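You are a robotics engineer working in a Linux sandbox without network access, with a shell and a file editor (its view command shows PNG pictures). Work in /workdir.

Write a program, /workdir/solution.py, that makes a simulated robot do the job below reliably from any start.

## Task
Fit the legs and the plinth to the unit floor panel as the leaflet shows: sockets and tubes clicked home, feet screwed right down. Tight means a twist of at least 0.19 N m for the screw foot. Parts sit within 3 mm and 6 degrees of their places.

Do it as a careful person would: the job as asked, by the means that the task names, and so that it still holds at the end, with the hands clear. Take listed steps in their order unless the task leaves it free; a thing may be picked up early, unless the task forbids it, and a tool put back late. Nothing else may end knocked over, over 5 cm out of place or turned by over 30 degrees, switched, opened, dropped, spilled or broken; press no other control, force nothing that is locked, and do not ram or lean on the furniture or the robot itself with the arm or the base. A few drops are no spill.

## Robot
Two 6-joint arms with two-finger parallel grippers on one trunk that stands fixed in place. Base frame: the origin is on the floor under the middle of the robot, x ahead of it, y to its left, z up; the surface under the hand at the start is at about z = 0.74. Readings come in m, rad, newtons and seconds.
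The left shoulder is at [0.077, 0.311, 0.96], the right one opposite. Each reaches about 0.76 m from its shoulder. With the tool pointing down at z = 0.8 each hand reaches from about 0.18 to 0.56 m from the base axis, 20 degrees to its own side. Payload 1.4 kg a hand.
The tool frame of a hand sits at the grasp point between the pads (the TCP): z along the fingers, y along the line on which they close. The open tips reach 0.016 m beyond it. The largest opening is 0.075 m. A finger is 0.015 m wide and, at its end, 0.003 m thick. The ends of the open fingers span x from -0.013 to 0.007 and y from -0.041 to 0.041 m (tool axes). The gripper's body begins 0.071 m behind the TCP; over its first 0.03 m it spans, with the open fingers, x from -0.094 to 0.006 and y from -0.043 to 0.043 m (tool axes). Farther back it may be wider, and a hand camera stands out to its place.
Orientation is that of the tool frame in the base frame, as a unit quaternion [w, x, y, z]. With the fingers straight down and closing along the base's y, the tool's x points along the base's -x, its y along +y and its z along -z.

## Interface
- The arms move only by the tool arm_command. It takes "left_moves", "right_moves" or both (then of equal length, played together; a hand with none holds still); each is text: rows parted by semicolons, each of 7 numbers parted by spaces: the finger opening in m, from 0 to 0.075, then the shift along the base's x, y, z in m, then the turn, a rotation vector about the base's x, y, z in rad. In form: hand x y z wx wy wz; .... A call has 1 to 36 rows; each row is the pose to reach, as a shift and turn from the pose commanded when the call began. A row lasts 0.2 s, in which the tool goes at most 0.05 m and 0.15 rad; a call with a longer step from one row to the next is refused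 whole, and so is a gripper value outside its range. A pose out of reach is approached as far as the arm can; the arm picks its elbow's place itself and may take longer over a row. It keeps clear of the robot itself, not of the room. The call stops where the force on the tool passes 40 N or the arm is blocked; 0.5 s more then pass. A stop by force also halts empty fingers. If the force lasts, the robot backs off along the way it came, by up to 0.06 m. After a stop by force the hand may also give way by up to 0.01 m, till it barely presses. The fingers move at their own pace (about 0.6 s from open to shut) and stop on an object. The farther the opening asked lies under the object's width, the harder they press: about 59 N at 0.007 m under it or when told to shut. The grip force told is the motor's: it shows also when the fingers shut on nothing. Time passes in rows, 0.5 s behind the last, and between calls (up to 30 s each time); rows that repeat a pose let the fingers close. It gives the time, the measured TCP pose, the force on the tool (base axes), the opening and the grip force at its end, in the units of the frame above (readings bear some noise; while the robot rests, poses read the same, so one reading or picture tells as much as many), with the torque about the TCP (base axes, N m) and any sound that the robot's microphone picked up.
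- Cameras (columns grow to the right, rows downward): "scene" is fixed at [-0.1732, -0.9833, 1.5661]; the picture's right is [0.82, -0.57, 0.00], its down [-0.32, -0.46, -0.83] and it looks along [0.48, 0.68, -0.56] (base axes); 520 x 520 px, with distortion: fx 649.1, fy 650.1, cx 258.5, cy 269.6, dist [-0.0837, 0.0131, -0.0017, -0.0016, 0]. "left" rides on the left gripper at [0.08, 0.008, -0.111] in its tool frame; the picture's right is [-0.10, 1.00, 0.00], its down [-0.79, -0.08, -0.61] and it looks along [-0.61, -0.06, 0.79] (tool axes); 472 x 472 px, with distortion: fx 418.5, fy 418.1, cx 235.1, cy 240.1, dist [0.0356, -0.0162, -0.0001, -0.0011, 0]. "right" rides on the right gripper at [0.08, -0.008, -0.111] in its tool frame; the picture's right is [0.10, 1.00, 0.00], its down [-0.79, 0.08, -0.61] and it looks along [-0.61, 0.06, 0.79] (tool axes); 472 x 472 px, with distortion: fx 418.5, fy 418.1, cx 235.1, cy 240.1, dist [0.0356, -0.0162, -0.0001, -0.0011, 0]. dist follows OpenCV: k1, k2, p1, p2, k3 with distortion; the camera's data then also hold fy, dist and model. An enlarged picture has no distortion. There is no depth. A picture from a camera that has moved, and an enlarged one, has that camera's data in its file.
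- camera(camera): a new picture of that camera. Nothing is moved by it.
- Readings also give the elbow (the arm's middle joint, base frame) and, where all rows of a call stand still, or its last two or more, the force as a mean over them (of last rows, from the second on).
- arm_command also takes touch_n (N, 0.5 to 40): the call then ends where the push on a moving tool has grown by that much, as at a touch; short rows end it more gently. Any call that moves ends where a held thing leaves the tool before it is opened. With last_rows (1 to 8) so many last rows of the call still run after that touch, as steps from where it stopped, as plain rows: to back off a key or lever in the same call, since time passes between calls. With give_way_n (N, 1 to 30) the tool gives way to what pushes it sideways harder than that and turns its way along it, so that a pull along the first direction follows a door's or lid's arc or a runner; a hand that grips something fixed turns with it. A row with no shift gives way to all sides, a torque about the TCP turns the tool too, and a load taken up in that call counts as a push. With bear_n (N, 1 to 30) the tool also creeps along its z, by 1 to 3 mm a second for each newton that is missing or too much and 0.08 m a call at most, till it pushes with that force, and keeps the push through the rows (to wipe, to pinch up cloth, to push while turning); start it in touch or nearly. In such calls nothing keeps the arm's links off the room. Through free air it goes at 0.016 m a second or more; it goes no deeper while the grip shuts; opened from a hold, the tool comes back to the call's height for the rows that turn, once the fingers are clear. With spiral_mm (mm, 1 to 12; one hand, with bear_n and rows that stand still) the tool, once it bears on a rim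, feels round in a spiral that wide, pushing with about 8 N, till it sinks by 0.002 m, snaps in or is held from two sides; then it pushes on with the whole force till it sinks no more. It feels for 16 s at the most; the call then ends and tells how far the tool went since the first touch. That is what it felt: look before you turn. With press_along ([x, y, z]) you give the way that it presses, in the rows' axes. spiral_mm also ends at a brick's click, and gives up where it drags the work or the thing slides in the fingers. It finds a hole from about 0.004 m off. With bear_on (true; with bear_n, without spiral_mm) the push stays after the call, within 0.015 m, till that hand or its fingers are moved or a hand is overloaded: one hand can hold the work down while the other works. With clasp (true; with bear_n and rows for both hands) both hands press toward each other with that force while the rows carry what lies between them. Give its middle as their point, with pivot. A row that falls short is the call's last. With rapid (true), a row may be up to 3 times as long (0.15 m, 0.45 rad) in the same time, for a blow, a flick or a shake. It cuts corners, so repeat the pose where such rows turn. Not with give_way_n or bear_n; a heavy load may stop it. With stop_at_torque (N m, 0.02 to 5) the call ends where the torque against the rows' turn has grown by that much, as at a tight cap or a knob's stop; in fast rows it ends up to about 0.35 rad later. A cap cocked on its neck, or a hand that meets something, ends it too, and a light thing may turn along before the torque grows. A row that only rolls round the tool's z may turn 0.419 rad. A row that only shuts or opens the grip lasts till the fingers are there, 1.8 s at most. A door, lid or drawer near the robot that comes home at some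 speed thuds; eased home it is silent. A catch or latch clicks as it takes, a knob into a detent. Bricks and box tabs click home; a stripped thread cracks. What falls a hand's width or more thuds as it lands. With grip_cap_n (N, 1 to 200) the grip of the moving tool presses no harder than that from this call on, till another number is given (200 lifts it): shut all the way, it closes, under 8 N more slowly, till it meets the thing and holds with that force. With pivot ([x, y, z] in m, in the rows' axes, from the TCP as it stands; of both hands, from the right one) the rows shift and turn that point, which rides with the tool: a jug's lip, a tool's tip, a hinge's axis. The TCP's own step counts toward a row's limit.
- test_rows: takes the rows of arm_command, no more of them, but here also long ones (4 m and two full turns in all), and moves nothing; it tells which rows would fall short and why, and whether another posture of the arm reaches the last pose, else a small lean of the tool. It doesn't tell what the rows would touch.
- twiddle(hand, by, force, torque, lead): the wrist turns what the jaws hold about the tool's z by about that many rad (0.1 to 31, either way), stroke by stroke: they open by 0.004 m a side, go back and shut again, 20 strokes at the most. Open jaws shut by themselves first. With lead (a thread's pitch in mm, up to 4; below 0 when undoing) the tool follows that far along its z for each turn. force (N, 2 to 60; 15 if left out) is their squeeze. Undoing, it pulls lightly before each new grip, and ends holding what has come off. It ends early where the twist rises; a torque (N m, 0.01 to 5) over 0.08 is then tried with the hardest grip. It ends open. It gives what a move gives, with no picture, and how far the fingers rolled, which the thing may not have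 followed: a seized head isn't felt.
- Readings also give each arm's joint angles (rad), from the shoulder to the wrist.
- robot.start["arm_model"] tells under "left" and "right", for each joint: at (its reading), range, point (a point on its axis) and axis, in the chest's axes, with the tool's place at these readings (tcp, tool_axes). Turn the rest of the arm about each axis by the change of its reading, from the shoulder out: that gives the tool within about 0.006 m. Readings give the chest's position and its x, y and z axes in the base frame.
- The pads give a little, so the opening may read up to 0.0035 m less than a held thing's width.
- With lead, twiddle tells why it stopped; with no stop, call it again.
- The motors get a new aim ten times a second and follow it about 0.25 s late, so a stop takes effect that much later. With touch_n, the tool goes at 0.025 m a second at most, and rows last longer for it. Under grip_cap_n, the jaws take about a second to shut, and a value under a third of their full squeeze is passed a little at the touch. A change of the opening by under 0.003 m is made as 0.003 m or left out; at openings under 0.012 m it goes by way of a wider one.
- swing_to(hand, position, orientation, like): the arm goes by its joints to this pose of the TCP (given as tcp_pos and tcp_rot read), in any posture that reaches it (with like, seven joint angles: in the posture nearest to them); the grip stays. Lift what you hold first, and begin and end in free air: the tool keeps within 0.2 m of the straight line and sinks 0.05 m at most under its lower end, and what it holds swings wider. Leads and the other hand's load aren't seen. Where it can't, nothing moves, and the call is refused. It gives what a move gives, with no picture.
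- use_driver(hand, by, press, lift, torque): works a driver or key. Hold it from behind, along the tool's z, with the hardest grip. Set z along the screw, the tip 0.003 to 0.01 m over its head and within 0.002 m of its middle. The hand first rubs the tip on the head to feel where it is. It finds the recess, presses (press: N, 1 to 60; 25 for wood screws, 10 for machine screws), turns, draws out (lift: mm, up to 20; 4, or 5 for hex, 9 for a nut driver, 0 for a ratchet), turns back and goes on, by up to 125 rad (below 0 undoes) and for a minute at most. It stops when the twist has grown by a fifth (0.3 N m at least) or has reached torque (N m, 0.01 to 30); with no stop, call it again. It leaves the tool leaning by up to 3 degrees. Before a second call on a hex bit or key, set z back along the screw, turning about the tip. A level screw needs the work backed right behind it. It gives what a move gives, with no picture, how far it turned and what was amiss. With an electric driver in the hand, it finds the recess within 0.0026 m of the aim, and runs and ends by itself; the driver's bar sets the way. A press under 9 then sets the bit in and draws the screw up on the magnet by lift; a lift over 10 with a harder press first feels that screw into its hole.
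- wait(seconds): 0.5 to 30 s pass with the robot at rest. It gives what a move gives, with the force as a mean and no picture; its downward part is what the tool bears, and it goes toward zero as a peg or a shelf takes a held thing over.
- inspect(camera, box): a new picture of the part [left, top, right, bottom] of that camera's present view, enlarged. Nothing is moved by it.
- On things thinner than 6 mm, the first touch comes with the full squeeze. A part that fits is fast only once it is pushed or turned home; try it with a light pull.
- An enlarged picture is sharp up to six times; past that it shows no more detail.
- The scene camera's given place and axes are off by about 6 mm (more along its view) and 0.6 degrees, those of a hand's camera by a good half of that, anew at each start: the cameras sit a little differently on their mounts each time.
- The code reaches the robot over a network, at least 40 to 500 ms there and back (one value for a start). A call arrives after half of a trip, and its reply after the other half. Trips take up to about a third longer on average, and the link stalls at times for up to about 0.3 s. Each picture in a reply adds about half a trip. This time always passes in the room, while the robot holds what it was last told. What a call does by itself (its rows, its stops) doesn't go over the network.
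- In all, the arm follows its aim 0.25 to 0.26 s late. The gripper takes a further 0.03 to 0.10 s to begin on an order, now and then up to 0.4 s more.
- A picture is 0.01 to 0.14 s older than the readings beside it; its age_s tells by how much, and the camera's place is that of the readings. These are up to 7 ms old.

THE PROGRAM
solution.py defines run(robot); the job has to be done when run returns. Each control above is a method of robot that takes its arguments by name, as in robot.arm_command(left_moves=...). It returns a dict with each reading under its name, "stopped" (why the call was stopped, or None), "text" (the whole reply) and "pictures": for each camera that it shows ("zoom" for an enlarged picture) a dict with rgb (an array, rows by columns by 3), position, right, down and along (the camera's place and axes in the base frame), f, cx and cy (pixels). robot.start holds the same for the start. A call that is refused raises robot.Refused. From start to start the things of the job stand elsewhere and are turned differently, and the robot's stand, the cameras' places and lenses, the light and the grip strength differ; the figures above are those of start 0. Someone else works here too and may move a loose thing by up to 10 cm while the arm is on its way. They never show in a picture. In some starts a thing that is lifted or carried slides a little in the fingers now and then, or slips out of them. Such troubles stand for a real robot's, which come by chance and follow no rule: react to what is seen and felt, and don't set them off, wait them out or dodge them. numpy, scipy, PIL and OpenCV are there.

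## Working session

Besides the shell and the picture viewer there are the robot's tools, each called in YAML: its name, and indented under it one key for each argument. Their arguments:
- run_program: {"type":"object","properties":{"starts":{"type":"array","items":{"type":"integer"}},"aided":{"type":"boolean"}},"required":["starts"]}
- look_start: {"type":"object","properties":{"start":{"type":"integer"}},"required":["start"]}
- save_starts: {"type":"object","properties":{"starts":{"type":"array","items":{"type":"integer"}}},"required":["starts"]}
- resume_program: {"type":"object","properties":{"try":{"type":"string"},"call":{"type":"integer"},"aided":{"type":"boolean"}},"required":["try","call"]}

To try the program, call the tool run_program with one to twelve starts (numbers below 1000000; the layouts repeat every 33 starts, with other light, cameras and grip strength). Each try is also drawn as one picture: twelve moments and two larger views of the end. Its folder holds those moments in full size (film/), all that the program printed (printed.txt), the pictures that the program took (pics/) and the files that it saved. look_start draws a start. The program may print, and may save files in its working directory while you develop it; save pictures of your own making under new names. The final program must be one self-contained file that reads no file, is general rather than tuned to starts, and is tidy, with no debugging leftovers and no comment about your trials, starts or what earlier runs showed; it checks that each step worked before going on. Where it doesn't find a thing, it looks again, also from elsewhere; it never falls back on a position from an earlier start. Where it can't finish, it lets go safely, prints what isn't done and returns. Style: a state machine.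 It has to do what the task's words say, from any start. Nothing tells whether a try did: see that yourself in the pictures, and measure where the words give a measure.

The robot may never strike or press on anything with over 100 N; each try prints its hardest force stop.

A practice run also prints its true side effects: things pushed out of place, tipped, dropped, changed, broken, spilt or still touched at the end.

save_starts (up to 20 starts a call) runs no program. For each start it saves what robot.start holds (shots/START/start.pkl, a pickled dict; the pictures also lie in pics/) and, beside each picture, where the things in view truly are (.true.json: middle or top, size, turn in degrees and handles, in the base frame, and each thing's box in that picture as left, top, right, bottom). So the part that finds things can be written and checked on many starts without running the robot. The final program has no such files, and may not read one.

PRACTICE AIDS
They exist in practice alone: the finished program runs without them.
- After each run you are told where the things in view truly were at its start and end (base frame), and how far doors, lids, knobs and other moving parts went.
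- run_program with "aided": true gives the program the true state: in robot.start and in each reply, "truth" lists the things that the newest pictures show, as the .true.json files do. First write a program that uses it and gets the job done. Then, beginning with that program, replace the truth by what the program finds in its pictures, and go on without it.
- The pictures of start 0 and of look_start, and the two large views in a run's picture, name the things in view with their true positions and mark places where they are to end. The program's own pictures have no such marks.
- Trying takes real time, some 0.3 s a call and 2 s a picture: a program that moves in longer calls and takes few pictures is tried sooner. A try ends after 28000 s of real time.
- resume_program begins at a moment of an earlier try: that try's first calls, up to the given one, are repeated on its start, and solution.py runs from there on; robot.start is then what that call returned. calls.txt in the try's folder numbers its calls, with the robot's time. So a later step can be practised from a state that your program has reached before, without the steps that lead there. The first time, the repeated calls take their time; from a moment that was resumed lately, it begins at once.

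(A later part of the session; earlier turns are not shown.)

```bash
cd /workdir; cat src/00_head.py src/10_geometry.py src/20_arm.py src/30_things.py
```

```text
"""Fits the legs and the plinth to the unit floor panel, in the order of the leaflet."""
import itertools

import cv2
import numpy as np
from scipy.optimize import least_squares
from scipy.spatial.transform import Rotation

cv2.setNumThreads(1)
DEG = np.pi / 180
UP = np.array([0.0, 0.0, 1.0])
TABLE = 0.74
CHANCE = np.random.default_rng(0)


class Setback(Exception):
    """A step did not work; where: the place at which things are no longer as they were believed to be."""

    def __init__(self, why, where=None):
        super().__init__(why)
        self.where = where
# ---------------------------------------------------------------- poses (4 x 4, singly or stacked)

def shift(x=0.0, y=0.0, z=0.0):
    pose = np.tile(np.eye(4), np.broadcast(x, y, z).shape + (1, 1))
    pose[..., 0, 3], pose[..., 1, 3], pose[..., 2, 3] = x, y, z
    return pose


def spin(axis, angle):
    i, j = {"x": (1, 2), "y": (2, 0), "z": (0, 1)}[axis]
    pose = np.tile(np.eye(4), np.shape(angle) + (1, 1))
    pose[..., i, i] = pose[..., j, j] = np.cos(angle)
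    pose[..., j, i] = np.sin(angle)
    pose[..., i, j] = -np.sin(angle)
    return pose


def inverse(pose):
    return np.linalg.inv(pose)


def place(pose, points):
    return points @ np.swapaxes(pose[..., :3, :3], -1, -2) + pose[..., None, :3, 3]


def origin(pose):
    return pose[..., :3, 3]


def axis_of(pose, axis):
    return pose[..., :3, "xyz".index(axis)]


def heading(pose):
    return np.arctan2(pose[..., 1, 0], pose[..., 0, 0])


def lean_of(pose):
    return np.arccos(np.clip(pose[..., 2, 2], -1, 1))


def moved(pose, by):
    pose = pose.copy()
    pose[..., :3, 3] += by
    return pose


def twisted(pose, twist, pivot):
    """The pose turned about the pivot by twist[3:] and shifted by twist[:3]."""
    turn = Rotation.from_rotvec(twist[3:]).as_matrix()
    change = shift(*(pivot + twist[:3] - turn @ pivot))
    change[:3, :3] = turn
    return change @ pose


def between(start, end):
    """Shift and rotation vector that lead from one pose to another."""
    turn = end[..., :3, :3] @ np.swapaxes(start[..., :3, :3], -1, -2)
    return np.concatenate([origin(end) - origin(start), Rotation.from_matrix(turn).as_rotvec()], -1)


def glide(start, end, step=0.01):
    """Poses along the straight way from start to end, without the start."""
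    twist = between(start, end)
    count = int(max(norm(twist[:3]), 0.25 * norm(twist[3:])) / step) + 1
    return np.array([twisted(start, twist * k / count, origin(start)) for k in range(1, count + 1)])


def norm(vectors):
    return np.linalg.norm(vectors, axis=-1)


def unit(vectors):
    return vectors / (norm(vectors)[..., None] + 1e-12)


def wrapped(angle):
    return (angle + np.pi) % (2 * np.pi) - np.pi


def grid(*values):
    return [v.ravel() for v in np.meshgrid(*values, indexing="ij")]


def pointing(yaw, tilt):
    """Tool axes with the fingers down, tilted away from the hand camera, then turned by yaw."""
    return spin("z", yaw) @ spin("y", np.pi - np.asarray(tilt))
# ---------------------------------------------------------------- the arms

UPPER_ARM = 0.264
FOREARM = np.array([0.245, 0.06])
WRIST = 0.074
HAND = shift(0.1663, 0, -0.044) @ spin("y", np.pi / 2)
LOWEST = np.array([-2.0, -1.0, -1.5, -1.536, -1.536, -2.059])
HIGHEST = np.array([2.0, 2.0, 1.45, 1.536, 1.536, 2.059])
STIFFNESS = np.array([80.0, 80.0, 80.0, 10.0, 10.0, 10.0])
OPEN = 0.075


class Arm:
    """Kinematics of one arm, and the gap between its readings, its commands and where it truly is.

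    The links lie off the readings by an offset, by sag under their weight and by play in the gears.
    aim is the command that stands. The readings trail it by a droop and by up to a dead band; lag says how much of
    that (-1 to 1) is taken up, and more is a push on something. push is the force and torque that the tool is to
    put on what it touches.
    """

    GEAR_PLAY = np.array([0.14, 0.09, 0.03, 0.0, 0.07, 0.02]) * DEG
    FRICTION = np.array([0.38, 0.3, 0.55, 0.68, 0.72, 0.74]) * DEG
    LOAD_FRICTION = np.array([0, 0.125, 0.08, 0.45, 0.8, 0]) * DEG
    DROOP_GAIN = np.array([0.05, 0.35, 0.45, 0.5, 0.15, 0.1])

    def __init__(self, name, start):
        self.name = name
        self.side = 1 if name == "left" else -1
        self.base = np.array([0.06, 0.3 * self.side, 0.96])
        self.offset, self.droop, self.stiction = np.zeros(6), np.zeros(6), np.ones(6)
        self.flex = np.array([0.05, 0.05, 0.05, 1.0, 0.7, 0.7]) * DEG
        self.opening = OPEN
        self.load, self.held_width = None, 0.0
        self.push = None
        self.note(start)
        self.aim, self.unsure = self.read, np.full(6, 0.1)
        self.given_mount = inverse(self.forward(self.read)) @ camera_pose(start["pictures"][name])
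        self.mount = self.given_mount

    def note(self, reply):
        q = reply[self.name + "_joint angles"]
        self.read = np.array([-self.side * q[0], q[1], q[3] - np.pi / 2, q[4],
                              self.side * (q[5] - np.pi / 2), -self.side * q[6]])
        self.force = np.array(reply[self.name + "_force"])
        self.torque = np.array(reply[self.name + "_ft_torque"])
        self.width = reply[self.name + "_gripper_width"]

    def links(self, joints):
        """The frames behind each joint, and the tool's."""
        q = np.moveaxis(joints, -1, 0)
        steps = [shift(*self.base) @ spin("z", q[0]), shift(0.02) @ spin("y", q[1]),
                 shift(z=UPPER_ARM) @ spin("y", q[2]), shift(FOREARM[0], 0, FOREARM[1]) @ spin("y", q[3]),
                 shift(WRIST) @ spin("z", q[4]), spin("x", q[5]), HAND]
        return list(itertools.accumulate(steps, np.matmul))

    def forward(self, joints):
        return self.links(joints)[-1]

    def solve(self, tool):
        """Joint angles for tool poses, and how far (rad) they keep from all limits; below 0: out of reach."""
        wrist = tool @ inverse(HAND)
        x, y, z = np.moveaxis(origin(wrist) - self.base, -1, 0)
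        swing = np.arctan2(y, x)
        m = spin("z", -swing) @ wrist
        pitch = np.arctan2(-m[..., 2, 0], m[..., 0, 0])
        pitch = np.where(pitch < -2, pitch + 2 * np.pi, pitch)
        out, rise = np.hypot(x, y) - 0.02 - WRIST * np.cos(pitch), z + WRIST * np.sin(pitch)
        span, fore = np.hypot(out, rise), norm(FOREARM)
        at_shoulder = np.arccos(np.clip((UPPER_ARM ** 2 + span ** 2 - fore ** 2) / (2 * UPPER_ARM * span), -1, 1))
        at_wrist = np.arccos(np.clip((fore ** 2 + span ** 2 - UPPER_ARM ** 2) / (2 * fore * span), -1, 1))
        shoulder = np.pi / 2 - np.arctan2(rise, out) - at_shoulder
        slope = np.arctan2(FOREARM[1], FOREARM[0]) - np.arctan2(rise, out) + at_wrist
        joints = np.stack([swing, shoulder, slope - shoulder, pitch - slope, np.arcsin(np.clip(m[..., 1, 0], -1, 1)),
                           np.arctan2(-m[..., 1, 2], m[..., 1, 1])], -1)
        read = joints - self.offset
        room = np.minimum(read - LOWEST, HIGHEST - read).min(-1)
        room = np.minimum(room, 1.4 - np.abs(joints[..., 4]))
        return joints, np.minimum(room, 8 * (UPPER_ARM + fore - span))

    def gravity(self, joints):
        links = self.links(joints)
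        weights = [(origin(links[2]), 1.15), (origin(links[3]), 0.75), (origin(links[4]), 0.55),
                   (origin(links[5]) + 0.06 * axis_of(links[5], "x"), 0.7)]
        moments = [sum(np.sum(axis_of(links[j], axis) * np.cross(at - origin(links[j]), -9.81 * mass * UP), -1)
                       for at, mass in weights[min(max(j - 1, 0), 3):]) for j, axis in enumerate("zyyyzx")]
        return np.stack(moments, -1)

    def moments(self, joints, push):
        """The joint torques that make the tool push with a force and a torque."""
        links = self.links(joints)
        return np.stack([np.sum(axis_of(link, axis) * (np.cross(origin(links[-1]) - origin(link), push[:3]) + push[3:]), -1)
                         for link, axis in zip(links, "zyyyzx")], -1)

    def bias(self, joints):
        return self.offset + self.flex * self.gravity(joints)

    def band(self, joints):
        return self.stiction * (self.FRICTION + self.LOAD_FRICTION * np.abs(self.gravity(joints)))

    def slack(self, lag):
        return -self.GEAR_PLAY * np.clip(lag, -1, 1)

    def true(self, read, lag):
        strain = self.flex * STIFFNESS * self.band(read) * (lag - np.clip(lag, -1.3, 1.3))
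        return read + self.bias(read + self.offset) + self.slack(lag) - strain

    @property
    def joints(self):
        return self.true(self.read, self.lag)

    @property
    def tool(self):
        return self.forward(self.joints)

    @property
    def lag(self):
        return (self.aim - self.read - self.droop) / self.band(self.read)

    @property
    def span(self):
        """How far the fingers will be apart."""
        return self.width if self.load else self.opening

    def aims(self, path):
        """Commands that take the links along a path of true joint angles, and the lag at each."""
        joints = np.vstack([self.joints, path])
        wanted = joints - self.bias(joints)
        lags = [np.clip(self.lag, -1.3, 1.3)]
        for step in np.diff(wanted, axis=0):
            lags.append(np.clip(lags[-1] + step / (0.08 * DEG), np.minimum(lags[-1], -1), np.maximum(lags[-1], 1)))
        lags = np.array(lags)
        aims = wanted - self.slack(lags) + lags * self.band(wanted) + self.droop
        if self.push is not None:
            aims += (1 / STIFFNESS + self.flex) * self.moments(joints, self.push)
        aims[0] = self.aim
        return aims, lags

    def observe(self, reply, aim, lag):
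        """Takes the readings after a command, and learns from the joints that it dragged through free air.

        After a stop (no aim) the robot commands about the pose it has got to.
        """
        before = self.read
        self.note(reply)
        if aim is None:
            self.aim, self.unsure = self.read, np.full(6, 0.8)
            return
        self.aim = aim
        dragged = (np.abs(self.read - before) > 0.3 * DEG) & (np.abs(lag) > 0.95) & (self.push is None)
        miss = dragged * (self.lag - np.sign(lag))
        if np.abs(miss).max() > 2.5:
            self.unsure = np.full(6, 0.8)
        self.aim = aim - self.unsure * miss * self.band(self.read)
        miss = (1 - self.unsure) * np.clip(miss, -1, 1)
        self.droop = self.droop + self.DROOP_GAIN * miss * self.band(self.read)
        self.stiction = self.stiction * (1 + 0.05 * miss * np.sign(lag))
        self.unsure = np.maximum(self.unsure / (1 + dragged * self.unsure), 0.04)


def drive(robot, paths, hold=2, **options):
    """Sends arms along paths of true joint angles (of equal length) and returns the last reply."""
    plans = {arm: np.hstack(arm.aims(np.atleast_2d(path))) for arm, path in paths.items()}
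    needs = []
    for arm, plan in plans.items():
        tools = arm.forward(plan[:, :6])
        steps = between(tools[:-1], tools[1:])
        needs += [norm(steps[:, :3]) / 0.045, norm(steps[:, 3:]) / 0.135]
    counts = np.max(needs, 0).astype(int) + 1
    ticks = np.concatenate([[0]] + [k + np.arange(1, n + 1) / n for k, n in enumerate(counts)] + [[len(counts)] * hold])
    plans = {arm: np.array([np.interp(ticks, np.arange(len(plan)), column) for column in plan.T]).T
             for arm, plan in plans.items()}
    for first in range(0, len(ticks) - 1, 36):
        last = min(first + 36, len(ticks) - 1)
        moves = {}
        for arm, plan in plans.items():
            tools = arm.forward(plan[first:last + 1, :6])
            moves[arm.name + "_moves"] = as_rows(arm.opening, between(tools[0], tools[1:]))
        reply = robot.arm_command(**moves, **options)
        unknown = reply["stopped"] or "out of reach" in reply["text"] or "bear_n" in options
        for arm, plan in plans.items():
            arm.observe(reply, None if unknown else plan[last, :6], plan[last, 6:])
        if reply["stopped"]:
            break
    return reply


def as_rows(opening, twists):
    return "; ".join(" ".join(f"{value:.5f}" for value in (opening, *twist)) for twist in twists)


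def camera_pose(picture):
    pose = shift(*picture["position"])
    pose[:3, :3] = Rotation.from_matrix(np.c_[picture["right"], picture["down"], picture["along"]]).as_matrix()
    return pose
# ---------------------------------------------------------------- the things, as sets of convex pieces

class Piece:
    """A box in the frame of its thing, given in mm."""

    def __init__(self, xs, ys, zs):
        bounds = np.array([xs, ys, zs]) / 1000
        self.centre, self.half = bounds.mean(1), np.abs(bounds[:, 1] - bounds[:, 0]) / 2
        self.corners = self.skin = self.centre + self.half * list(itertools.product((-1, 1), repeat=3))

    def beyond(self, offset):
        return offset - self.half

    def distance(self, points):
        beyond = self.beyond(np.abs(points - self.centre))
        return norm(np.maximum(beyond, 0)) + np.minimum(beyond.max(-1), 0)


class Drum(Piece):
    """An upright cylinder; foot and crown say how far in and how far along its two rims are cut back."""

    def __init__(self, radius, low, high, x=0, y=0, foot=(0.6, 0.6), crown=(0.6, 0.6)):
        super().__init__((x - radius, x + radius), (y - radius, y + radius), (low, high))
        around = np.c_[np.cos(np.arange(40) * np.pi / 20), np.sin(np.arange(40) * np.pi / 20)]
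        rings = [(radius - foot[0], low), (radius, low + foot[1]), (radius, high - crown[1]), (radius - crown[0], high)]
        self.corners = np.vstack([np.c_[r * around + (x, y), np.full(40, z)] for r, z in rings]) / 1000
        self.skin = self.corners[40:120:5]

    def beyond(self, offset):
        return np.stack([norm(offset[..., :2]) - self.half[0], offset[..., 2] - self.half[2]], -1)


class Kind:
    """A sort of thing. looks: the parts of it whose outlines show in pictures; rests: the tilts at which it lies still."""

    def __init__(self, name, tone, pieces, rests=(0,), looks=None):
        self.name, self.tone, self.pieces, self.rests, self.looks = name, tone, pieces, rests, looks or [self]
        self.corners = np.vstack([piece.corners for piece in pieces])
        self.middle = (self.corners.min(0) + self.corners.max(0)) / 2
        self.radius = norm(self.corners - self.middle).max()
        self.skin = np.vstack([piece.skin for piece in pieces])

    def resting(self, x, y, floor, yaw=0.0, tilt=0.0):
        """The pose on a floor, with the middle over x, y."""
        pose = spin("z", yaw) @ spin("y", tilt) @ shift(*-self.middle)
        return moved(pose, (x, y, floor - place(pose, self.corners)[:, 2].min()))


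class Thing:
    def __init__(self, kind, pose):
        self.kind, self.pose = kind, pose
        self.seat, self.home, self.turned, self.vote = None, False, 0.0, 0.0

    @property
    def middle(self):
        return place(self.pose, self.kind.middle[None])[0]


# Panel: origin in the middle of its top, y to the plinth side. Socket: origin under the flange. Tube: origin at the
# closed end. Foot: origin at the end of the thread. Clip: origin under the ring, y to the eye. Plinth: origin in the
# middle of its face's lower edge, pins toward -y.
HOLES = np.array([(-0.105, 0.048, 0), (0.105, 0.048, 0), (-0.105, -0.075, 0), (0.105, -0.075, 0)])
HOLE_RADIUS = 0.0075
PANEL = Kind("panel", "wood", [Piece((-150, 150), (-115, 115), (-18, 0))])
HOLDER = Kind("holder", "wood", [Piece((-80, 80), (-80, 80), (-22, 0))])
SOCKET = Kind("socket", "black", [Drum(7, -12, 0), Drum(28, 0, 3.2, foot=(0, 0), crown=(0, 0)),
                                  Drum(21.1, 3, 24, crown=(1, 1))], (0, 30, 109, 180))
TUBE = Kind("tube", "black", [Drum(16, 0, 100)], (0, 90))
FOOT = Kind("foot", "black", [Drum(11.9, 0, 16, foot=(1.8, 1.8)), Drum(16, 16, 27),
                              Drum(27.2, 26.5, 40, foot=(0.2, 0.2), crown=(7, 1.6))], (0, 59, 90, 180))
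CLIP = Kind("clip", "grey", [Drum(20.8, 0, 16, foot=(0.2, 0.2), crown=(0.2, 0.2)), Piece((-5, 5), (19, 31), (0, 16)),
                             Drum(7.75, 0, 16, y=37, foot=(0.2, 0.2), crown=(0.2, 0.2))])
BRACKETS = Kind("brackets", "pale", [piece for x in (-105, 105) for piece in (
    Piece((x - 11, x + 11), (-1.5, 0), (38, 64)), Piece((x - 4.8, x + 4.8), (-14.3, 0), (41.5, 51)),
    Drum(3, 26.3, 42, x, -9.5, foot=(1.2, 1.5)))])
BOARD = Kind("board", "navy", [Piece((-150, 150), (0, 16), (0, 120))])
PLINTH = Kind("plinth", "navy", BOARD.pieces + BRACKETS.pieces, looks=[BOARD, BRACKETS])
# How high over the panel each part sits when it is home, and how far it has then gone in.
SEATS = {SOCKET: (0.0, 0.012), TUBE: (0.0048, 0.0192), CLIP: (0.024, 0.0808), FOOT: (0.0888, 0.016)}
THREAD_LENGTH, THREAD_PITCH = 0.009, 0.003
PLINTH_SEAT = shift(y=0.0945)
PLATFORM = Kind("platform", None, [Piece((-110, 165), (-425, 425), (700, 835)), Drum(35, 830, 1600, x=-70),
                                   Drum(55, 830, 1000, 60, -300), Drum(55, 830, 1000, 60, 300)])
UNSEEN = Kind("unseen things", None, [Piece((150, 1100), (-800, 800), (700, 885)), Piece((640, 1100), (-800, 800), (700, 1100))])
UNSEEN_WALL = Kind("unseen wall", None, [Piece((-400, 1100), (590, 800), (700, 1600))])
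ROOM = Kind("walls and leaflet", None, [Piece((-900, 700), (745, 900), (0, 900)), Piece((520, 700), (-900, 900), (0, 900)),
                                        Piece((295, 520), (-230, 230), (0, 80)), Piece((335, 520), (-230, 230), (0, 330))])
```

```bash
cd /workdir; cat src/40_vision.py src/60_rig.py
```

```text
# ---------------------------------------------------------------- pictures

FINGER = np.array([(0.005, 0.0, 0.0165), (-0.011, 0.0, 0.0165), (0.005, 0.004, 0.0165), (-0.011, 0.004, 0.0165),
                   (0.008, 0.0, -0.071), (-0.066, 0.0, -0.071), (0.008, 0.028, -0.071), (-0.066, 0.028, -0.071)])
PALM = Piece((-94, 10), (-70, 70), (-101, -62)).corners


class View:
    """An undistorted picture with its camera's true pose; for a hand camera also what the hand hides."""

    def __init__(self, picture, arm=None, cast=0.3):
        self.rgb = cv2.GaussianBlur(np.ascontiguousarray(picture["rgb"][..., :3]), (0, 0), 0.7)
        self.focal, self.centre = picture["f"], np.array([picture["cx"], picture["cy"]])
        self.size = np.array(self.rgb.shape[1::-1])
        self.white = np.percentile(self.rgb[::4, ::4, :2].mean(-1), 90)
        self.pose, self.arm, self.cast = camera_pose(picture), arm, cast
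        if arm:
            self.read = arm.solve(self.pose @ inverse(arm.given_mount))[0]
            self.lag, self.width = arm.lag.copy(), arm.width
            self.aim()

    def aim(self):
        self.tool = self.arm.forward(self.arm.true(self.read, self.lag))
        self.pose = self.tool @ self.arm.mount

    def project(self, points):
        seen = (points - origin(self.pose)) @ self.pose[:3, :3]
        return self.centre + self.focal * seen[..., :2] / np.maximum(seen[..., 2:], 0.01)

    def ground(self, pixels, height):
        rays = np.c_[(pixels - self.centre) / self.focal, np.ones(len(pixels))] @ self.pose[:3, :3].T
        return origin(self.pose) + rays * (height - self.pose[2, 3]) / np.minimum(rays[:, 2:], -0.01)

    def sample(self, pixels, image=None, outside=0):
        image, pixels = self.rgb if image is None else image, pixels.astype(np.float32)
        return cv2.remap(image, pixels[..., 0], pixels[..., 1], cv2.INTER_LINEAR, borderValue=outside)

    def tones(self, rgb):
        """Brightness (the table has about 1) and warmth (the table has about 0, wood 0.45) of colours."""
        rgb = rgb.astype(np.float32)
        return (rgb[..., 0] + rgb[..., 1]) / (2 * self.white), np.log((rgb[..., 0] + 3) / (rgb[..., 2] + 3)) - self.cast

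    def evidence(self, rgb, tone):
        """From 1 for colours of that tone to -1 for others."""
        light, warmth = self.tones(rgb)
        if tone == "navy":
            return np.clip(6 * (-0.55 - warmth), -1, 1)
        if tone == "black":
            return np.clip(np.minimum(8 * (0.47 - light), 10 * np.minimum(0.2 - warmth, warmth + 0.6)), -1, 1)
        table = np.median(np.append(warmth[(light > 0.6) & (np.abs(warmth) < 0.2)], 0))
        return np.clip(np.minimum(20 * np.minimum(table - 0.07 - warmth, warmth + 0.55), 10 * (light - 0.3)), -1, 1)

    def paint(self, mask, corners):
        hull = cv2.convexHull(np.clip(self.project(corners), -2e4, 2e4).astype(np.float32))
        cv2.fillConvexPoly(mask, np.round(hull * 16).astype(np.int32), 255, shift=4)

    def silhouette(self, things):
        mask = np.zeros(self.rgb.shape[:2], np.uint8)
        for thing in things:
            if (thing.middle - origin(self.pose)) @ axis_of(self.pose, "z") > 0.03:
                for piece in thing.kind.pieces:
                    self.paint(mask, place(thing.pose, piece.corners))
        return mask

    def hidden(self, things=(), margin=4):
        """Where the hand, or one of the things, covers the picture."""
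        mask = self.silhouette(things)
        if self.arm:
            finger = FINGER + (0, self.width / 2, 0)
            for corners in (finger, finger * (1, -1, 1), PALM):
                self.paint(mask, place(self.tool, corners))
        return cv2.dilate(mask, np.ones((2 * margin + 1,) * 2, np.uint8))

    def would_show(self, pose, points, things):
        """Which points a picture like this one would show from another camera pose, with the things in the way."""
        pixels = self.project(place(self.pose @ inverse(pose), points))
        free = self.sample(pixels[None], self.hidden(margin=12), 255)[0] == 0
        free &= np.all((pixels > 15) & (pixels < self.size - 15), 1)
        lines = points[free, None] + np.linspace(0.05, 0.6, 24)[:, None] * (origin(pose) - points[free, None])
        for thing in things:
            local = place(inverse(thing.pose), lines.reshape(-1, 3)).reshape(lines.shape)
            clear = np.min([piece.distance(local) for piece in thing.kind.pieces], 0).min(1) > 0.008
            free[free], lines = clear, lines[clear]
        return free

    def outline(self, kind, pose, spacing=4):
        """Points (thing's frame) on the silhouette, their outward normals in the picture, and the edges' tones."""
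        if kind.tone == "wood":
            return self.board_outline(kind, pose)
        if len(kind.looks) > 1:
            return [np.concatenate(column) for column in zip(*[self.outline(part, pose) for part in kind.looks])]
        points, normals = [], []
        for piece in kind.pieces:
            pixels = self.project(place(pose, piece.corners))
            ring = cv2.convexHull(pixels.astype(np.float32), clockwise=False, returnPoints=False)[:, 0]
            ring = np.append(ring, ring[0])
            sides = np.diff(pixels[ring], axis=0)
            run = np.append(0, np.cumsum(norm(sides)))
            marks = np.arange(spacing / 2, run[-1], max(spacing, run[-1] / 160))
            points.append(np.array([np.interp(marks, run, column) for column in piece.corners[ring].T]).T)
            sides = sides[np.searchsorted(run, marks) - 1]
            normals.append(sides[:, ::-1] * (1, -1) / norm(sides)[:, None])
        points, normals = np.vstack(points), np.vstack(normals)
        beside = self.project(place(pose, points)) + 2.5 * normals
        free = self.sample(beside[None], self.silhouette([Thing(kind, pose)]), 255)[0] == 0
        return points[free], normals[free], np.full(free.sum(), kind.tone)

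    def board_outline(self, kind, pose):
        """The top edges of a wooden board, and the rims of the panel's holes."""
        half, eye = kind.pieces[0].half, place(inverse(pose), origin(self.pose)[None])[0]
        points, along, outward, tones = [], [], [], []
        for axis, sign in itertools.product((0, 1), (1, -1)):
            out, run = sign * np.eye(3)[axis], np.eye(3)[1 - axis]
            beyond = eye @ out - half[axis]
            banded = kind is PANEL and out[1] > 0
            if banded or not 0 < beyond < 0.03:
                points += list(out * half + np.linspace(-0.96, 0.96, 40)[:, None] * run * half)
                along, outward = along + [run] * 40, outward + [out] * 40
                tones += ["crease" if banded or beyond > 0 else "wood"] * 40
        for hole, angle in itertools.product(HOLES if kind is PANEL else (), np.arange(20) * np.pi / 10):
            spoke = np.array([np.cos(angle), np.sin(angle), 0])
            points.append(hole + HOLE_RADIUS * spoke)
            along, outward, tones = along + [np.cross(UP, spoke)], outward + [-spoke], tones + ["hole"]
        points = np.array(points)
        pixels, ahead, outside = (self.project(place(pose, points + 1e-4 * np.array(step))) for step in (0, along, outward))
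        normals = (ahead - pixels)[:, ::-1] * (1, -1)
        normals *= (np.sign(np.sum((outside - pixels) * normals, 1)) / (norm(normals) + 1e-12))[:, None]
        return points, normals, np.array(tones)

    def edges(self, pixels, normals, tones, reach, hidden):
        """How far along each normal an edge of that tone lies, and whether there is one within reach."""
        pitch = max(0.5, reach / 20)
        steps = pitch * np.arange(-int(reach / pitch) - 7, int(reach / pitch) + 8)
        lines = pixels[:, None] + steps[:, None] * normals[:, None]
        light, warmth = self.tones(self.sample(lines))
        covered = self.sample(lines, hidden, 255) > 0
        tint = light * (1 - np.exp(-warmth))
        light_in, warm_in, light_out, warm_out = light[:, :-12], warmth[:, :-12], light[:, 12:], warmth[:, 12:]
        dark_in, navy_out = (light_in < 0.5) & (warm_in < 0.15), (warm_out < warm_in - 0.2) & (warm_out < -0.4)
        styles = [(["black"], -light / 0.04, dark_in & (light_out > 1.3 * light_in)),
                  (["black"], tint / 0.06, dark_in & (warm_in > -0.5) & navy_out),
                  (["wood"], tint / 0.04, (warm_in > 0.25) & (warm_out < warm_in - 0.15) & (light_out > 0.4)),
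                  (["crease", "hole"] if reach <= 8 else ["crease"], light / 0.05, warm_in > 0.25),
                  (["grey"], -tint / 0.015, (warm_in < -0.07) & (warm_in > -0.55) & (warm_out > warm_in + 0.07)),
                  (["grey", "pale"], light / 0.04, (warm_in < 0) & (warm_out < warm_in - 0.08) & (warm_out < -0.3)),
                  (["navy"], -light / 0.05, (warm_in < -0.2) & (warm_out > np.maximum(warm_in + 0.12, -0.35)))]
        score = np.zeros(light_in.shape)
        for names, signal, likely in styles:
            score = np.maximum(score, (signal[:, 4:-8] - signal[:, 8:-4]) * likely * np.isin(tones, names)[:, None])
        score[covered[:, :-12] | covered[:, 12:] | covered[:, 6:-6]] = 0
        steps, rows = steps[6:-6], np.arange(len(pixels))
        best = np.argmax(score * np.exp(-0.5 * (steps / reach) ** 2), 1).clip(1, len(steps) - 2)
        before, peak, after = score[rows, best - 1], score[rows, best], score[rows, best + 1]
        fine = np.clip(0.5 * (before - after) / np.minimum(before - 2 * peak + after, -1e-9), -1, 1)
        offsets = steps[best] + pitch * fine
        return offsets, (peak > 1) & (np.abs(offsets) < reach), ~covered[:, len(steps) // 2 + 6]


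class Fit:
    """The pose at which a thing's outline lies on the edges in some views.

    spread: how far the start pose may be off, as shifts along and turns about the base's axes at the pivot.
    share: how much of the outline in sight lies on edges. doubt: the covariance of the pivot's place.
    """

    def __init__(self, views, kind, start, spread, reaches=(12, 6, 3, 2), others=(), pivot=None):
        pivot = Thing(kind, start).middle if pivot is None else pivot
        spread, twist = np.array(spread, float), np.zeros(6)
        masks = [view.hidden(others) for view in views]
        self.pose, self.matched, self.share, self.information = start, 0, 0.0, np.zeros((6, 6))
        for reach in reaches:
            slopes, misses, shown = [np.zeros((0, 6))], [np.zeros(0)], 0
            for view, mask in zip(views, masks):
                points, normals, tones = view.outline(kind, self.pose)
                if len(points):
                    points = place(self.pose, points)
                    offsets, found, visible = view.edges(view.project(points), normals, tones, reach, mask)
                    slopes.append(self.slopes(view, points, normals, pivot + twist[:3])[found])
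                    misses.append(offsets[found])
                    shown += visible.sum()
            slopes, misses, step = np.vstack(slopes) * spread, np.concatenate(misses), np.zeros(6)
            scale = 0.3 + reach / 6
            for _ in range(4):
                weights = 0.25 / (scale ** 2 + (misses - slopes @ step) ** 2)
                normal = slopes.T @ (slopes * weights[:, None])
                step = np.linalg.solve(normal + np.eye(6), slopes.T @ (weights * misses) - twist / (spread + 1e-12))
            self.pose = twisted(self.pose, step * spread, pivot + twist[:3])
            twist += step * spread
            self.matched = int(np.sum(np.abs(misses - slopes @ step) < 1.2))
            self.share, self.shown = self.matched / max(shown, 20), shown
            self.information = normal / (np.outer(spread, spread) + 1e-24)
            self.doubt = (np.linalg.inv(normal + np.eye(6)) * np.outer(spread, spread))[:3, :3]

    @staticmethod
    def slopes(view, points, normals, pivot):
        """How far the points move along their normals in the picture, for each part of a twist."""
        seen = (points - origin(view.pose)) @ view.pose[:3, :3]
        push = np.c_[normals, -np.sum(normals * seen[:, :2], 1) / seen[:, 2]] * view.focal / seen[:, 2:]
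        push = push @ view.pose[:3, :3].T
        return np.c_[push, np.cross(points - pivot, push)]


def best_fit(views, kind, start, spread, others=(), pivot=None):
    """A Fit from close by, unless one from farther off explains clearly more of the pictures."""
    near = Fit(views, kind, start, spread, (8, 4, 2, 2), others, pivot)
    far = [Fit(views, kind, start, 2.5 * np.array(spread), reaches + (16, 10, 6, 3, 2), others, pivot)
           for reaches in ((24,), (48, 36, 24))]
    return max([near] + far, key=lambda fit: fit.matched + 10 * (fit is near))


class Map:
    """A raster at some height over the table, onto which views are laid as if all they show lay at that height."""

    def __init__(self, cell, height, middle=(0.53, 0.0), half=(0.38, 0.8)):
        self.cell, self.height = cell, height
        self.xs, self.ys = (middle[k] + cell * np.arange(-round(half[k] / cell), round(half[k] / cell) + 1) for k in (0, 1))
        self.points = np.stack(np.meshgrid(self.xs, self.ys, height, indexing="ij"), -1)[:, :, 0]

    def lay(self, view, things=()):
        """The colours, and what is in sight."""
        pixels = view.project(self.points)
        return view.sample(pixels), view.sample(pixels, view.hidden(things), 255) == 0

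    def shadow(self, view, things):
        """What the things cover, seen from the view."""
        mask, eye = np.zeros(self.points.shape[:2], np.uint8), origin(view.pose)
        for thing in things:
            for piece in thing.kind.pieces:
                rays = place(thing.pose, piece.corners) - eye
                cells = (eye + rays * (self.height - eye[2]) / np.minimum(rays[:, 2:], -0.01) - self.points[0, 0]) / self.cell
                hull = cv2.convexHull(np.ascontiguousarray(cells[:, 1::-1], np.float32))
                cv2.fillConvexPoly(mask, np.round(hull * 16).astype(np.int32), 1, shift=4)
        return mask

    def match(self, evidence, half, turns):
        """Score and pose of the rectangle that has most evidence inside and least around it."""
        count = int((norm(half) + 0.02) / self.cell)
        x, y = np.meshgrid(*[self.cell * np.arange(-count, count + 1)] * 2, indexing="ij")
        best = (-np.inf, None)
        for turn in turns:
            beyond = np.maximum(np.abs(x * np.cos(turn) + y * np.sin(turn)) - half[0],
                                np.abs(y * np.cos(turn) - x * np.sin(turn)) - half[1])
            inside, rim = beyond < 0, (beyond > 0) & (beyond < 0.015)
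            stencil = (0.7 * inside / inside.sum() - 0.3 * rim / rim.sum()).astype(np.float32)
            scores = cv2.filter2D(evidence.astype(np.float32), -1, stencil, borderType=cv2.BORDER_CONSTANT)
            i, j = np.unravel_index(np.argmax(scores), scores.shape)
            if scores[i, j] > best[0]:
                best = (scores[i, j], shift(self.xs[i], self.ys[j]) @ spin("z", turn))
        return best

    def wood(self, views, things=()):
        """From 1 where the views show wood to -1 where they show bare table."""
        total, count = 0.0, 0.01
        for view in views:
            rgb, seen = self.lay(view, things)
            light, warmth = view.tones(rgb)
            telling = seen & (light > 0.35) & (warmth > -0.12)
            total, count = total + telling * np.clip((warmth - 0.22) * 8, -1, 1), count + telling
        return total / count


def colour_cast(views):
    """How warm the bare table looks to the camera of these views."""
    table, tones = Map(0.008, TABLE, (0.5, 0), (0.16, 0.5)), []
    for view in views:
        rgb, seen = table.lay(view)
        light, warmth = view.tones(rgb)
        tones.append(warmth[seen & (light > 0.55)] + view.cast)
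    tones = np.concatenate(tones)
    levels = np.arange(-0.3, 0.9, 0.01)
    near = [np.mean(np.abs(tones[:, None] - levels - above) < within, 0) for above, within in ((0, 0.04), (0.47, 0.12))]
    return float(levels[np.argmax(near[0] * (near[1] + 0.02))])
# ---------------------------------------------------------------- moving and looking

class Rig:
    """Both arms with their cameras, and what is known of the things around them."""

    def __init__(self, robot):
        self.robot = robot
        self.arms = [Arm(name, robot.start) for name in ("right", "left")]
        self.casts = {"right": 0.3, "left": 0.3}
        self.frames = {name: picture["rgb"].shape[:2] for name, picture in robot.start["pictures"].items()}
        self.latest = {}
        self.panel, self.clicks = None, 0
        self.things = [Thing(PLATFORM, shift())]

    def other(self, arm):
        return self.arms[1 - self.arms.index(arm)]

    def obstacles(self, *left_out):
        return [thing for thing in self.things if thing not in left_out]

    def loose(self, kind):
        return [thing for thing in self.things if thing.kind is kind and thing.seat is None]

    def fitted(self, kind=None, hole=None):
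        return [thing for thing in self.things if thing.seat and kind in (None, thing.kind) and hole in (None, thing.seat[1])]

    def seat(self, kind, hole):
        return self.panel.pose @ (PLINTH_SEAT if kind is PLINTH else shift(*HOLES[hole] + SEATS[kind][0] * UP))

    def place_panel(self, pose):
        """Takes a new pose of the panel, and with it of all that is fitted to it."""
        change = shift(*origin(pose)[:2], self.panel.pose[2, 3]) @ spin("z", heading(pose)) @ inverse(self.panel.pose)
        for thing in [self.panel] + self.fitted():
            thing.pose = change @ thing.pose

    def resting(self, arm):
        return np.array([0.45 * arm.side, -0.2, 0.25, 1.35, 0, 0])

    def park(self, arm):
        if np.abs(arm.joints - self.resting(arm)).max() > 0.2:
            self.travel(arm, self.resting(arm), hold=0, alone=False)

    def move(self, paths, hold=2, **options):
        reply = drive(self.robot, paths, hold, **options)
        self.clicks += "snap" in reply["text"] or "click" in reply["text"]
        for arm in paths:
            if arm.load and arm.width < arm.held_width - 0.005:
                where, arm.load = origin(arm.tool), None
                raise Setback(f"a part slipped out of the {arm.name} hand", where)
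        return reply

    def slide(self, arm, *tools, step=0.012, hold=2):
        """Goes straight from pose to pose."""
        path = np.vstack([glide(start, end, step) for start, end in zip((arm.tool,) + tools, tools)])
        return self.move({arm: arm.solve(path)[0]}, hold)

    def back_off(self, arm):
        """Draws the hand away from what it is close to."""
        arm.push = None
        tools = way_out(arm.tool, LIFT)
        if clearance(arm, arm.joints, self.things, load=arm.load) < 0.015 and arm.solve(np.array(tools))[1].min() > 0:
            self.slide(arm, *tools)

    def set_jaws(self, openings, **options):
        for arm, opening in openings.items():
            arm.opening = opening
        reply = self.robot.arm_command(**{arm.name + "_moves": as_rows(arm.opening, np.zeros((1, 6))) for arm in openings},
                                       **options)
        for arm in openings:
            arm.note(reply)

    def travel(self, arm, goal, hold=2, alone=True):
        """Goes to the joint angles through free air, slowly at the end so that no joint coasts."""
        if alone:
            self.park(self.other(arm))
        for _ in range(3):
            path = route(arm, goal, self.things + [arm_as_thing(self.other(arm))])
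            if path is None:
                raise Setback(f"no free way for the {arm.name} arm")
            last_step = goal - np.vstack([arm.joints, path])[-2]
            if not self.move({arm: np.vstack([path[:-1], goal - np.outer((0.45, 0.15, 0), last_step)])}, hold)["stopped"]:
                return
        raise Setback(f"the {arm.name} arm was stopped on its way")

    def settle(self, arm, tool, within=0.0007):
        """Nudges the arm until the tool is at the pose."""
        for _ in range(3):
            miss = between(arm.tool, tool)
            if norm(miss[:3]) < within and norm(miss[3:]) < 12 * within:
                break
            self.move({arm: arm.solve(tool)[0]})

    def look(self, arm, at=None, field=0.14):
        """A picture by the arm's camera; or an enlarged one that spans so wide a field at a point."""
        box = np.array([0, 0, *self.frames[arm.name][::-1]])
        if at is not None:
            whole = self.latest[arm.name]
            seen = place(inverse(arm.tool @ arm.mount), at[None])[0]
            half = np.clip(whole.focal * field / 2 / seen[2], 45, box[2] / 2)
            middle = np.clip(whole.centre + whole.focal * seen[:2] / seen[2], half, box[2:] - half)
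            box = np.r_[middle - half, middle + half].round()
        picture = self.robot.inspect(camera=arm.name, box=[int(edge) for edge in box])["pictures"]["zoom"]
        view = View(picture, arm, self.casts[arm.name])
        if at is None:
            self.latest[arm.name] = view
        else:
            view.white = whole.white
        return view

    def can_travel(self, arm, goal):
        return route(arm, goal, self.things + [arm_as_thing(self.other(arm))]) is not None

    def tour(self, arm, postures):
        """A picture from each posture to which there is a way, nearest first."""
        postures, views = list(postures), []
        while postures:
            self.park(self.other(arm))
            goal = postures.pop(int(np.argmin([norm(joints - arm.joints) for joints in postures])))
            if self.can_travel(arm, goal):
                self.travel(arm, goal)
                views.append(self.look(arm))
        return views

    def peer(self, points, distances, facing=np.zeros(3)):
        """A picture by a free hand that shows as many of the points as can be, and looks about the given way."""
        options = []
        for arm in (arm for arm in self.arms if not arm.load):
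            other = self.other(arm)
            things = self.things + [arm_as_thing(other, None if other.load else self.resting(other))]
            solid = [thing for thing in self.things if thing.kind.tone in ("black", "navy")] + things[-1:]
            for joints in viewpoints(arm, points, distances, things, 4000, margin=0.015)[:120]:
                camera = arm.forward(joints) @ arm.mount
                merit = (self.latest[arm.name].would_show(camera, points, solid).mean() - 0.02 * norm(joints - arm.joints)
                         + 0.6 * unit(points.mean(0) - origin(camera)) @ facing)
                options.append((merit, arm, joints))
        if not options:
            raise Setback("no place to look from")
        _, arm, joints = max(options, key=lambda option: option[0])
        self.travel(arm, joints, alone=not self.other(arm).load)
        return self.look(arm)

    def sweep(self, arm):
        """Pictures of the table ahead of the arm, from heights that are safe whatever stands there."""
        postures = []
        for bearing, out in itertools.product((-40, -10, 20), (0.24, 0.4)):
            tools = (shift(*arm.base[:2], 0.955) @ spin("z", bearing * DEG * arm.side) @ shift(out)
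                     @ pointing(0, np.arange(-0.4, 0.5, 0.05)))
            joints, room = arm.solve(tools)
            postures.append(joints[np.argmax(room > 0.08)])
        return self.tour(arm, postures)

    def cover(self, points, views, times, arms, worth=0.015, farthest=0.55):
        """More pictures, until each of the points has been seen from so many sides, or no picture is worth while."""
        options = [(view.arm, None, view.pose, view) for view in views]
        for arm in arms:
            sample = self.latest[arm.name]
            near = points[norm(points - arm.base) < 0.85]
            postures = viewpoints(arm, near, (0.22, farthest - 0.05), self.things, margin=0.015)[:250] if len(near) else []
            options += [(arm, joints, arm.forward(joints) @ arm.mount, sample) for joints in postures]
        rays = np.array([points - origin(pose) for _, _, pose, _ in options])
        solid = [thing for thing in self.things if thing.kind in (PLINTH, TUBE)]
        seen = np.array([sample.would_show(pose, points, solid) for _, _, pose, sample in options]) & (norm(rays) < farthest)
        rays, fresh, counts, chosen = rays / norm(rays)[..., None], seen.copy(), np.zeros(len(points)), []
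        for turn in range(len(views) + 20):
            gains = fresh @ np.maximum(times - counts, 0)
            best = turn if turn < len(views) else int(np.argmax(gains))
            if turn >= len(views):
                if gains[best] <= worth * len(points):
                    break
                chosen.append(options[best])
            counts += fresh[best]
            fresh &= ~(seen[best] & (np.sum(rays * rays[best], -1) > np.cos(15 * DEG)))
        return [view for arm in arms for view in self.tour(arm, [joints for own, joints, _, _ in chosen if own is arm])]

    def find_panel(self, arms):
        """Takes the panel's pose afresh from wide views."""
        half, views = PANEL.pieces[0].half[:2], []
        table = Map(0.004, TABLE + 0.018, origin(self.panel.pose), (0.33, 0.33))
        for around, times in ((0.0, 1), (0.1, 2)):
            points = np.column_stack(grid(*np.linspace(-half - around, half + around, 6).T, [0]))
            views += self.cover(place(self.panel.pose, points), views, times, arms, 0.08)
            rough = table.match(table.wood(views), half, heading(self.panel.pose) + np.arange(-40, 41, 2) * DEG)[1]
            rough = moved(rough, table.height * UP)
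            legs = [Thing(part.kind, rough @ inverse(self.panel.pose) @ part.pose) for part in self.fitted()]
            found = Thing(PANEL, Fit(views, PANEL, rough, [0.01, 0.01, 0, 0, 0, 0.04], (16, 10, 6, 4, 3), legs).pose)
            say("  find_panel", len(views), (between(self.panel.pose, found.pose) * 1e3).round(1), round(agreement(found, views, legs), 2))  # dev
            for view in views: keep(f"wide{views.index(view)}", view, [found])  # dev
            if agreement(found, views, legs) > 0.45:
                return self.place_panel(found.pose)
        raise Setback("the panel is not in sight")

    def balance(self, name, views):
        self.casts[name] = colour_cast(views)
        for view in views:
            view.cast = self.casts[name]
```

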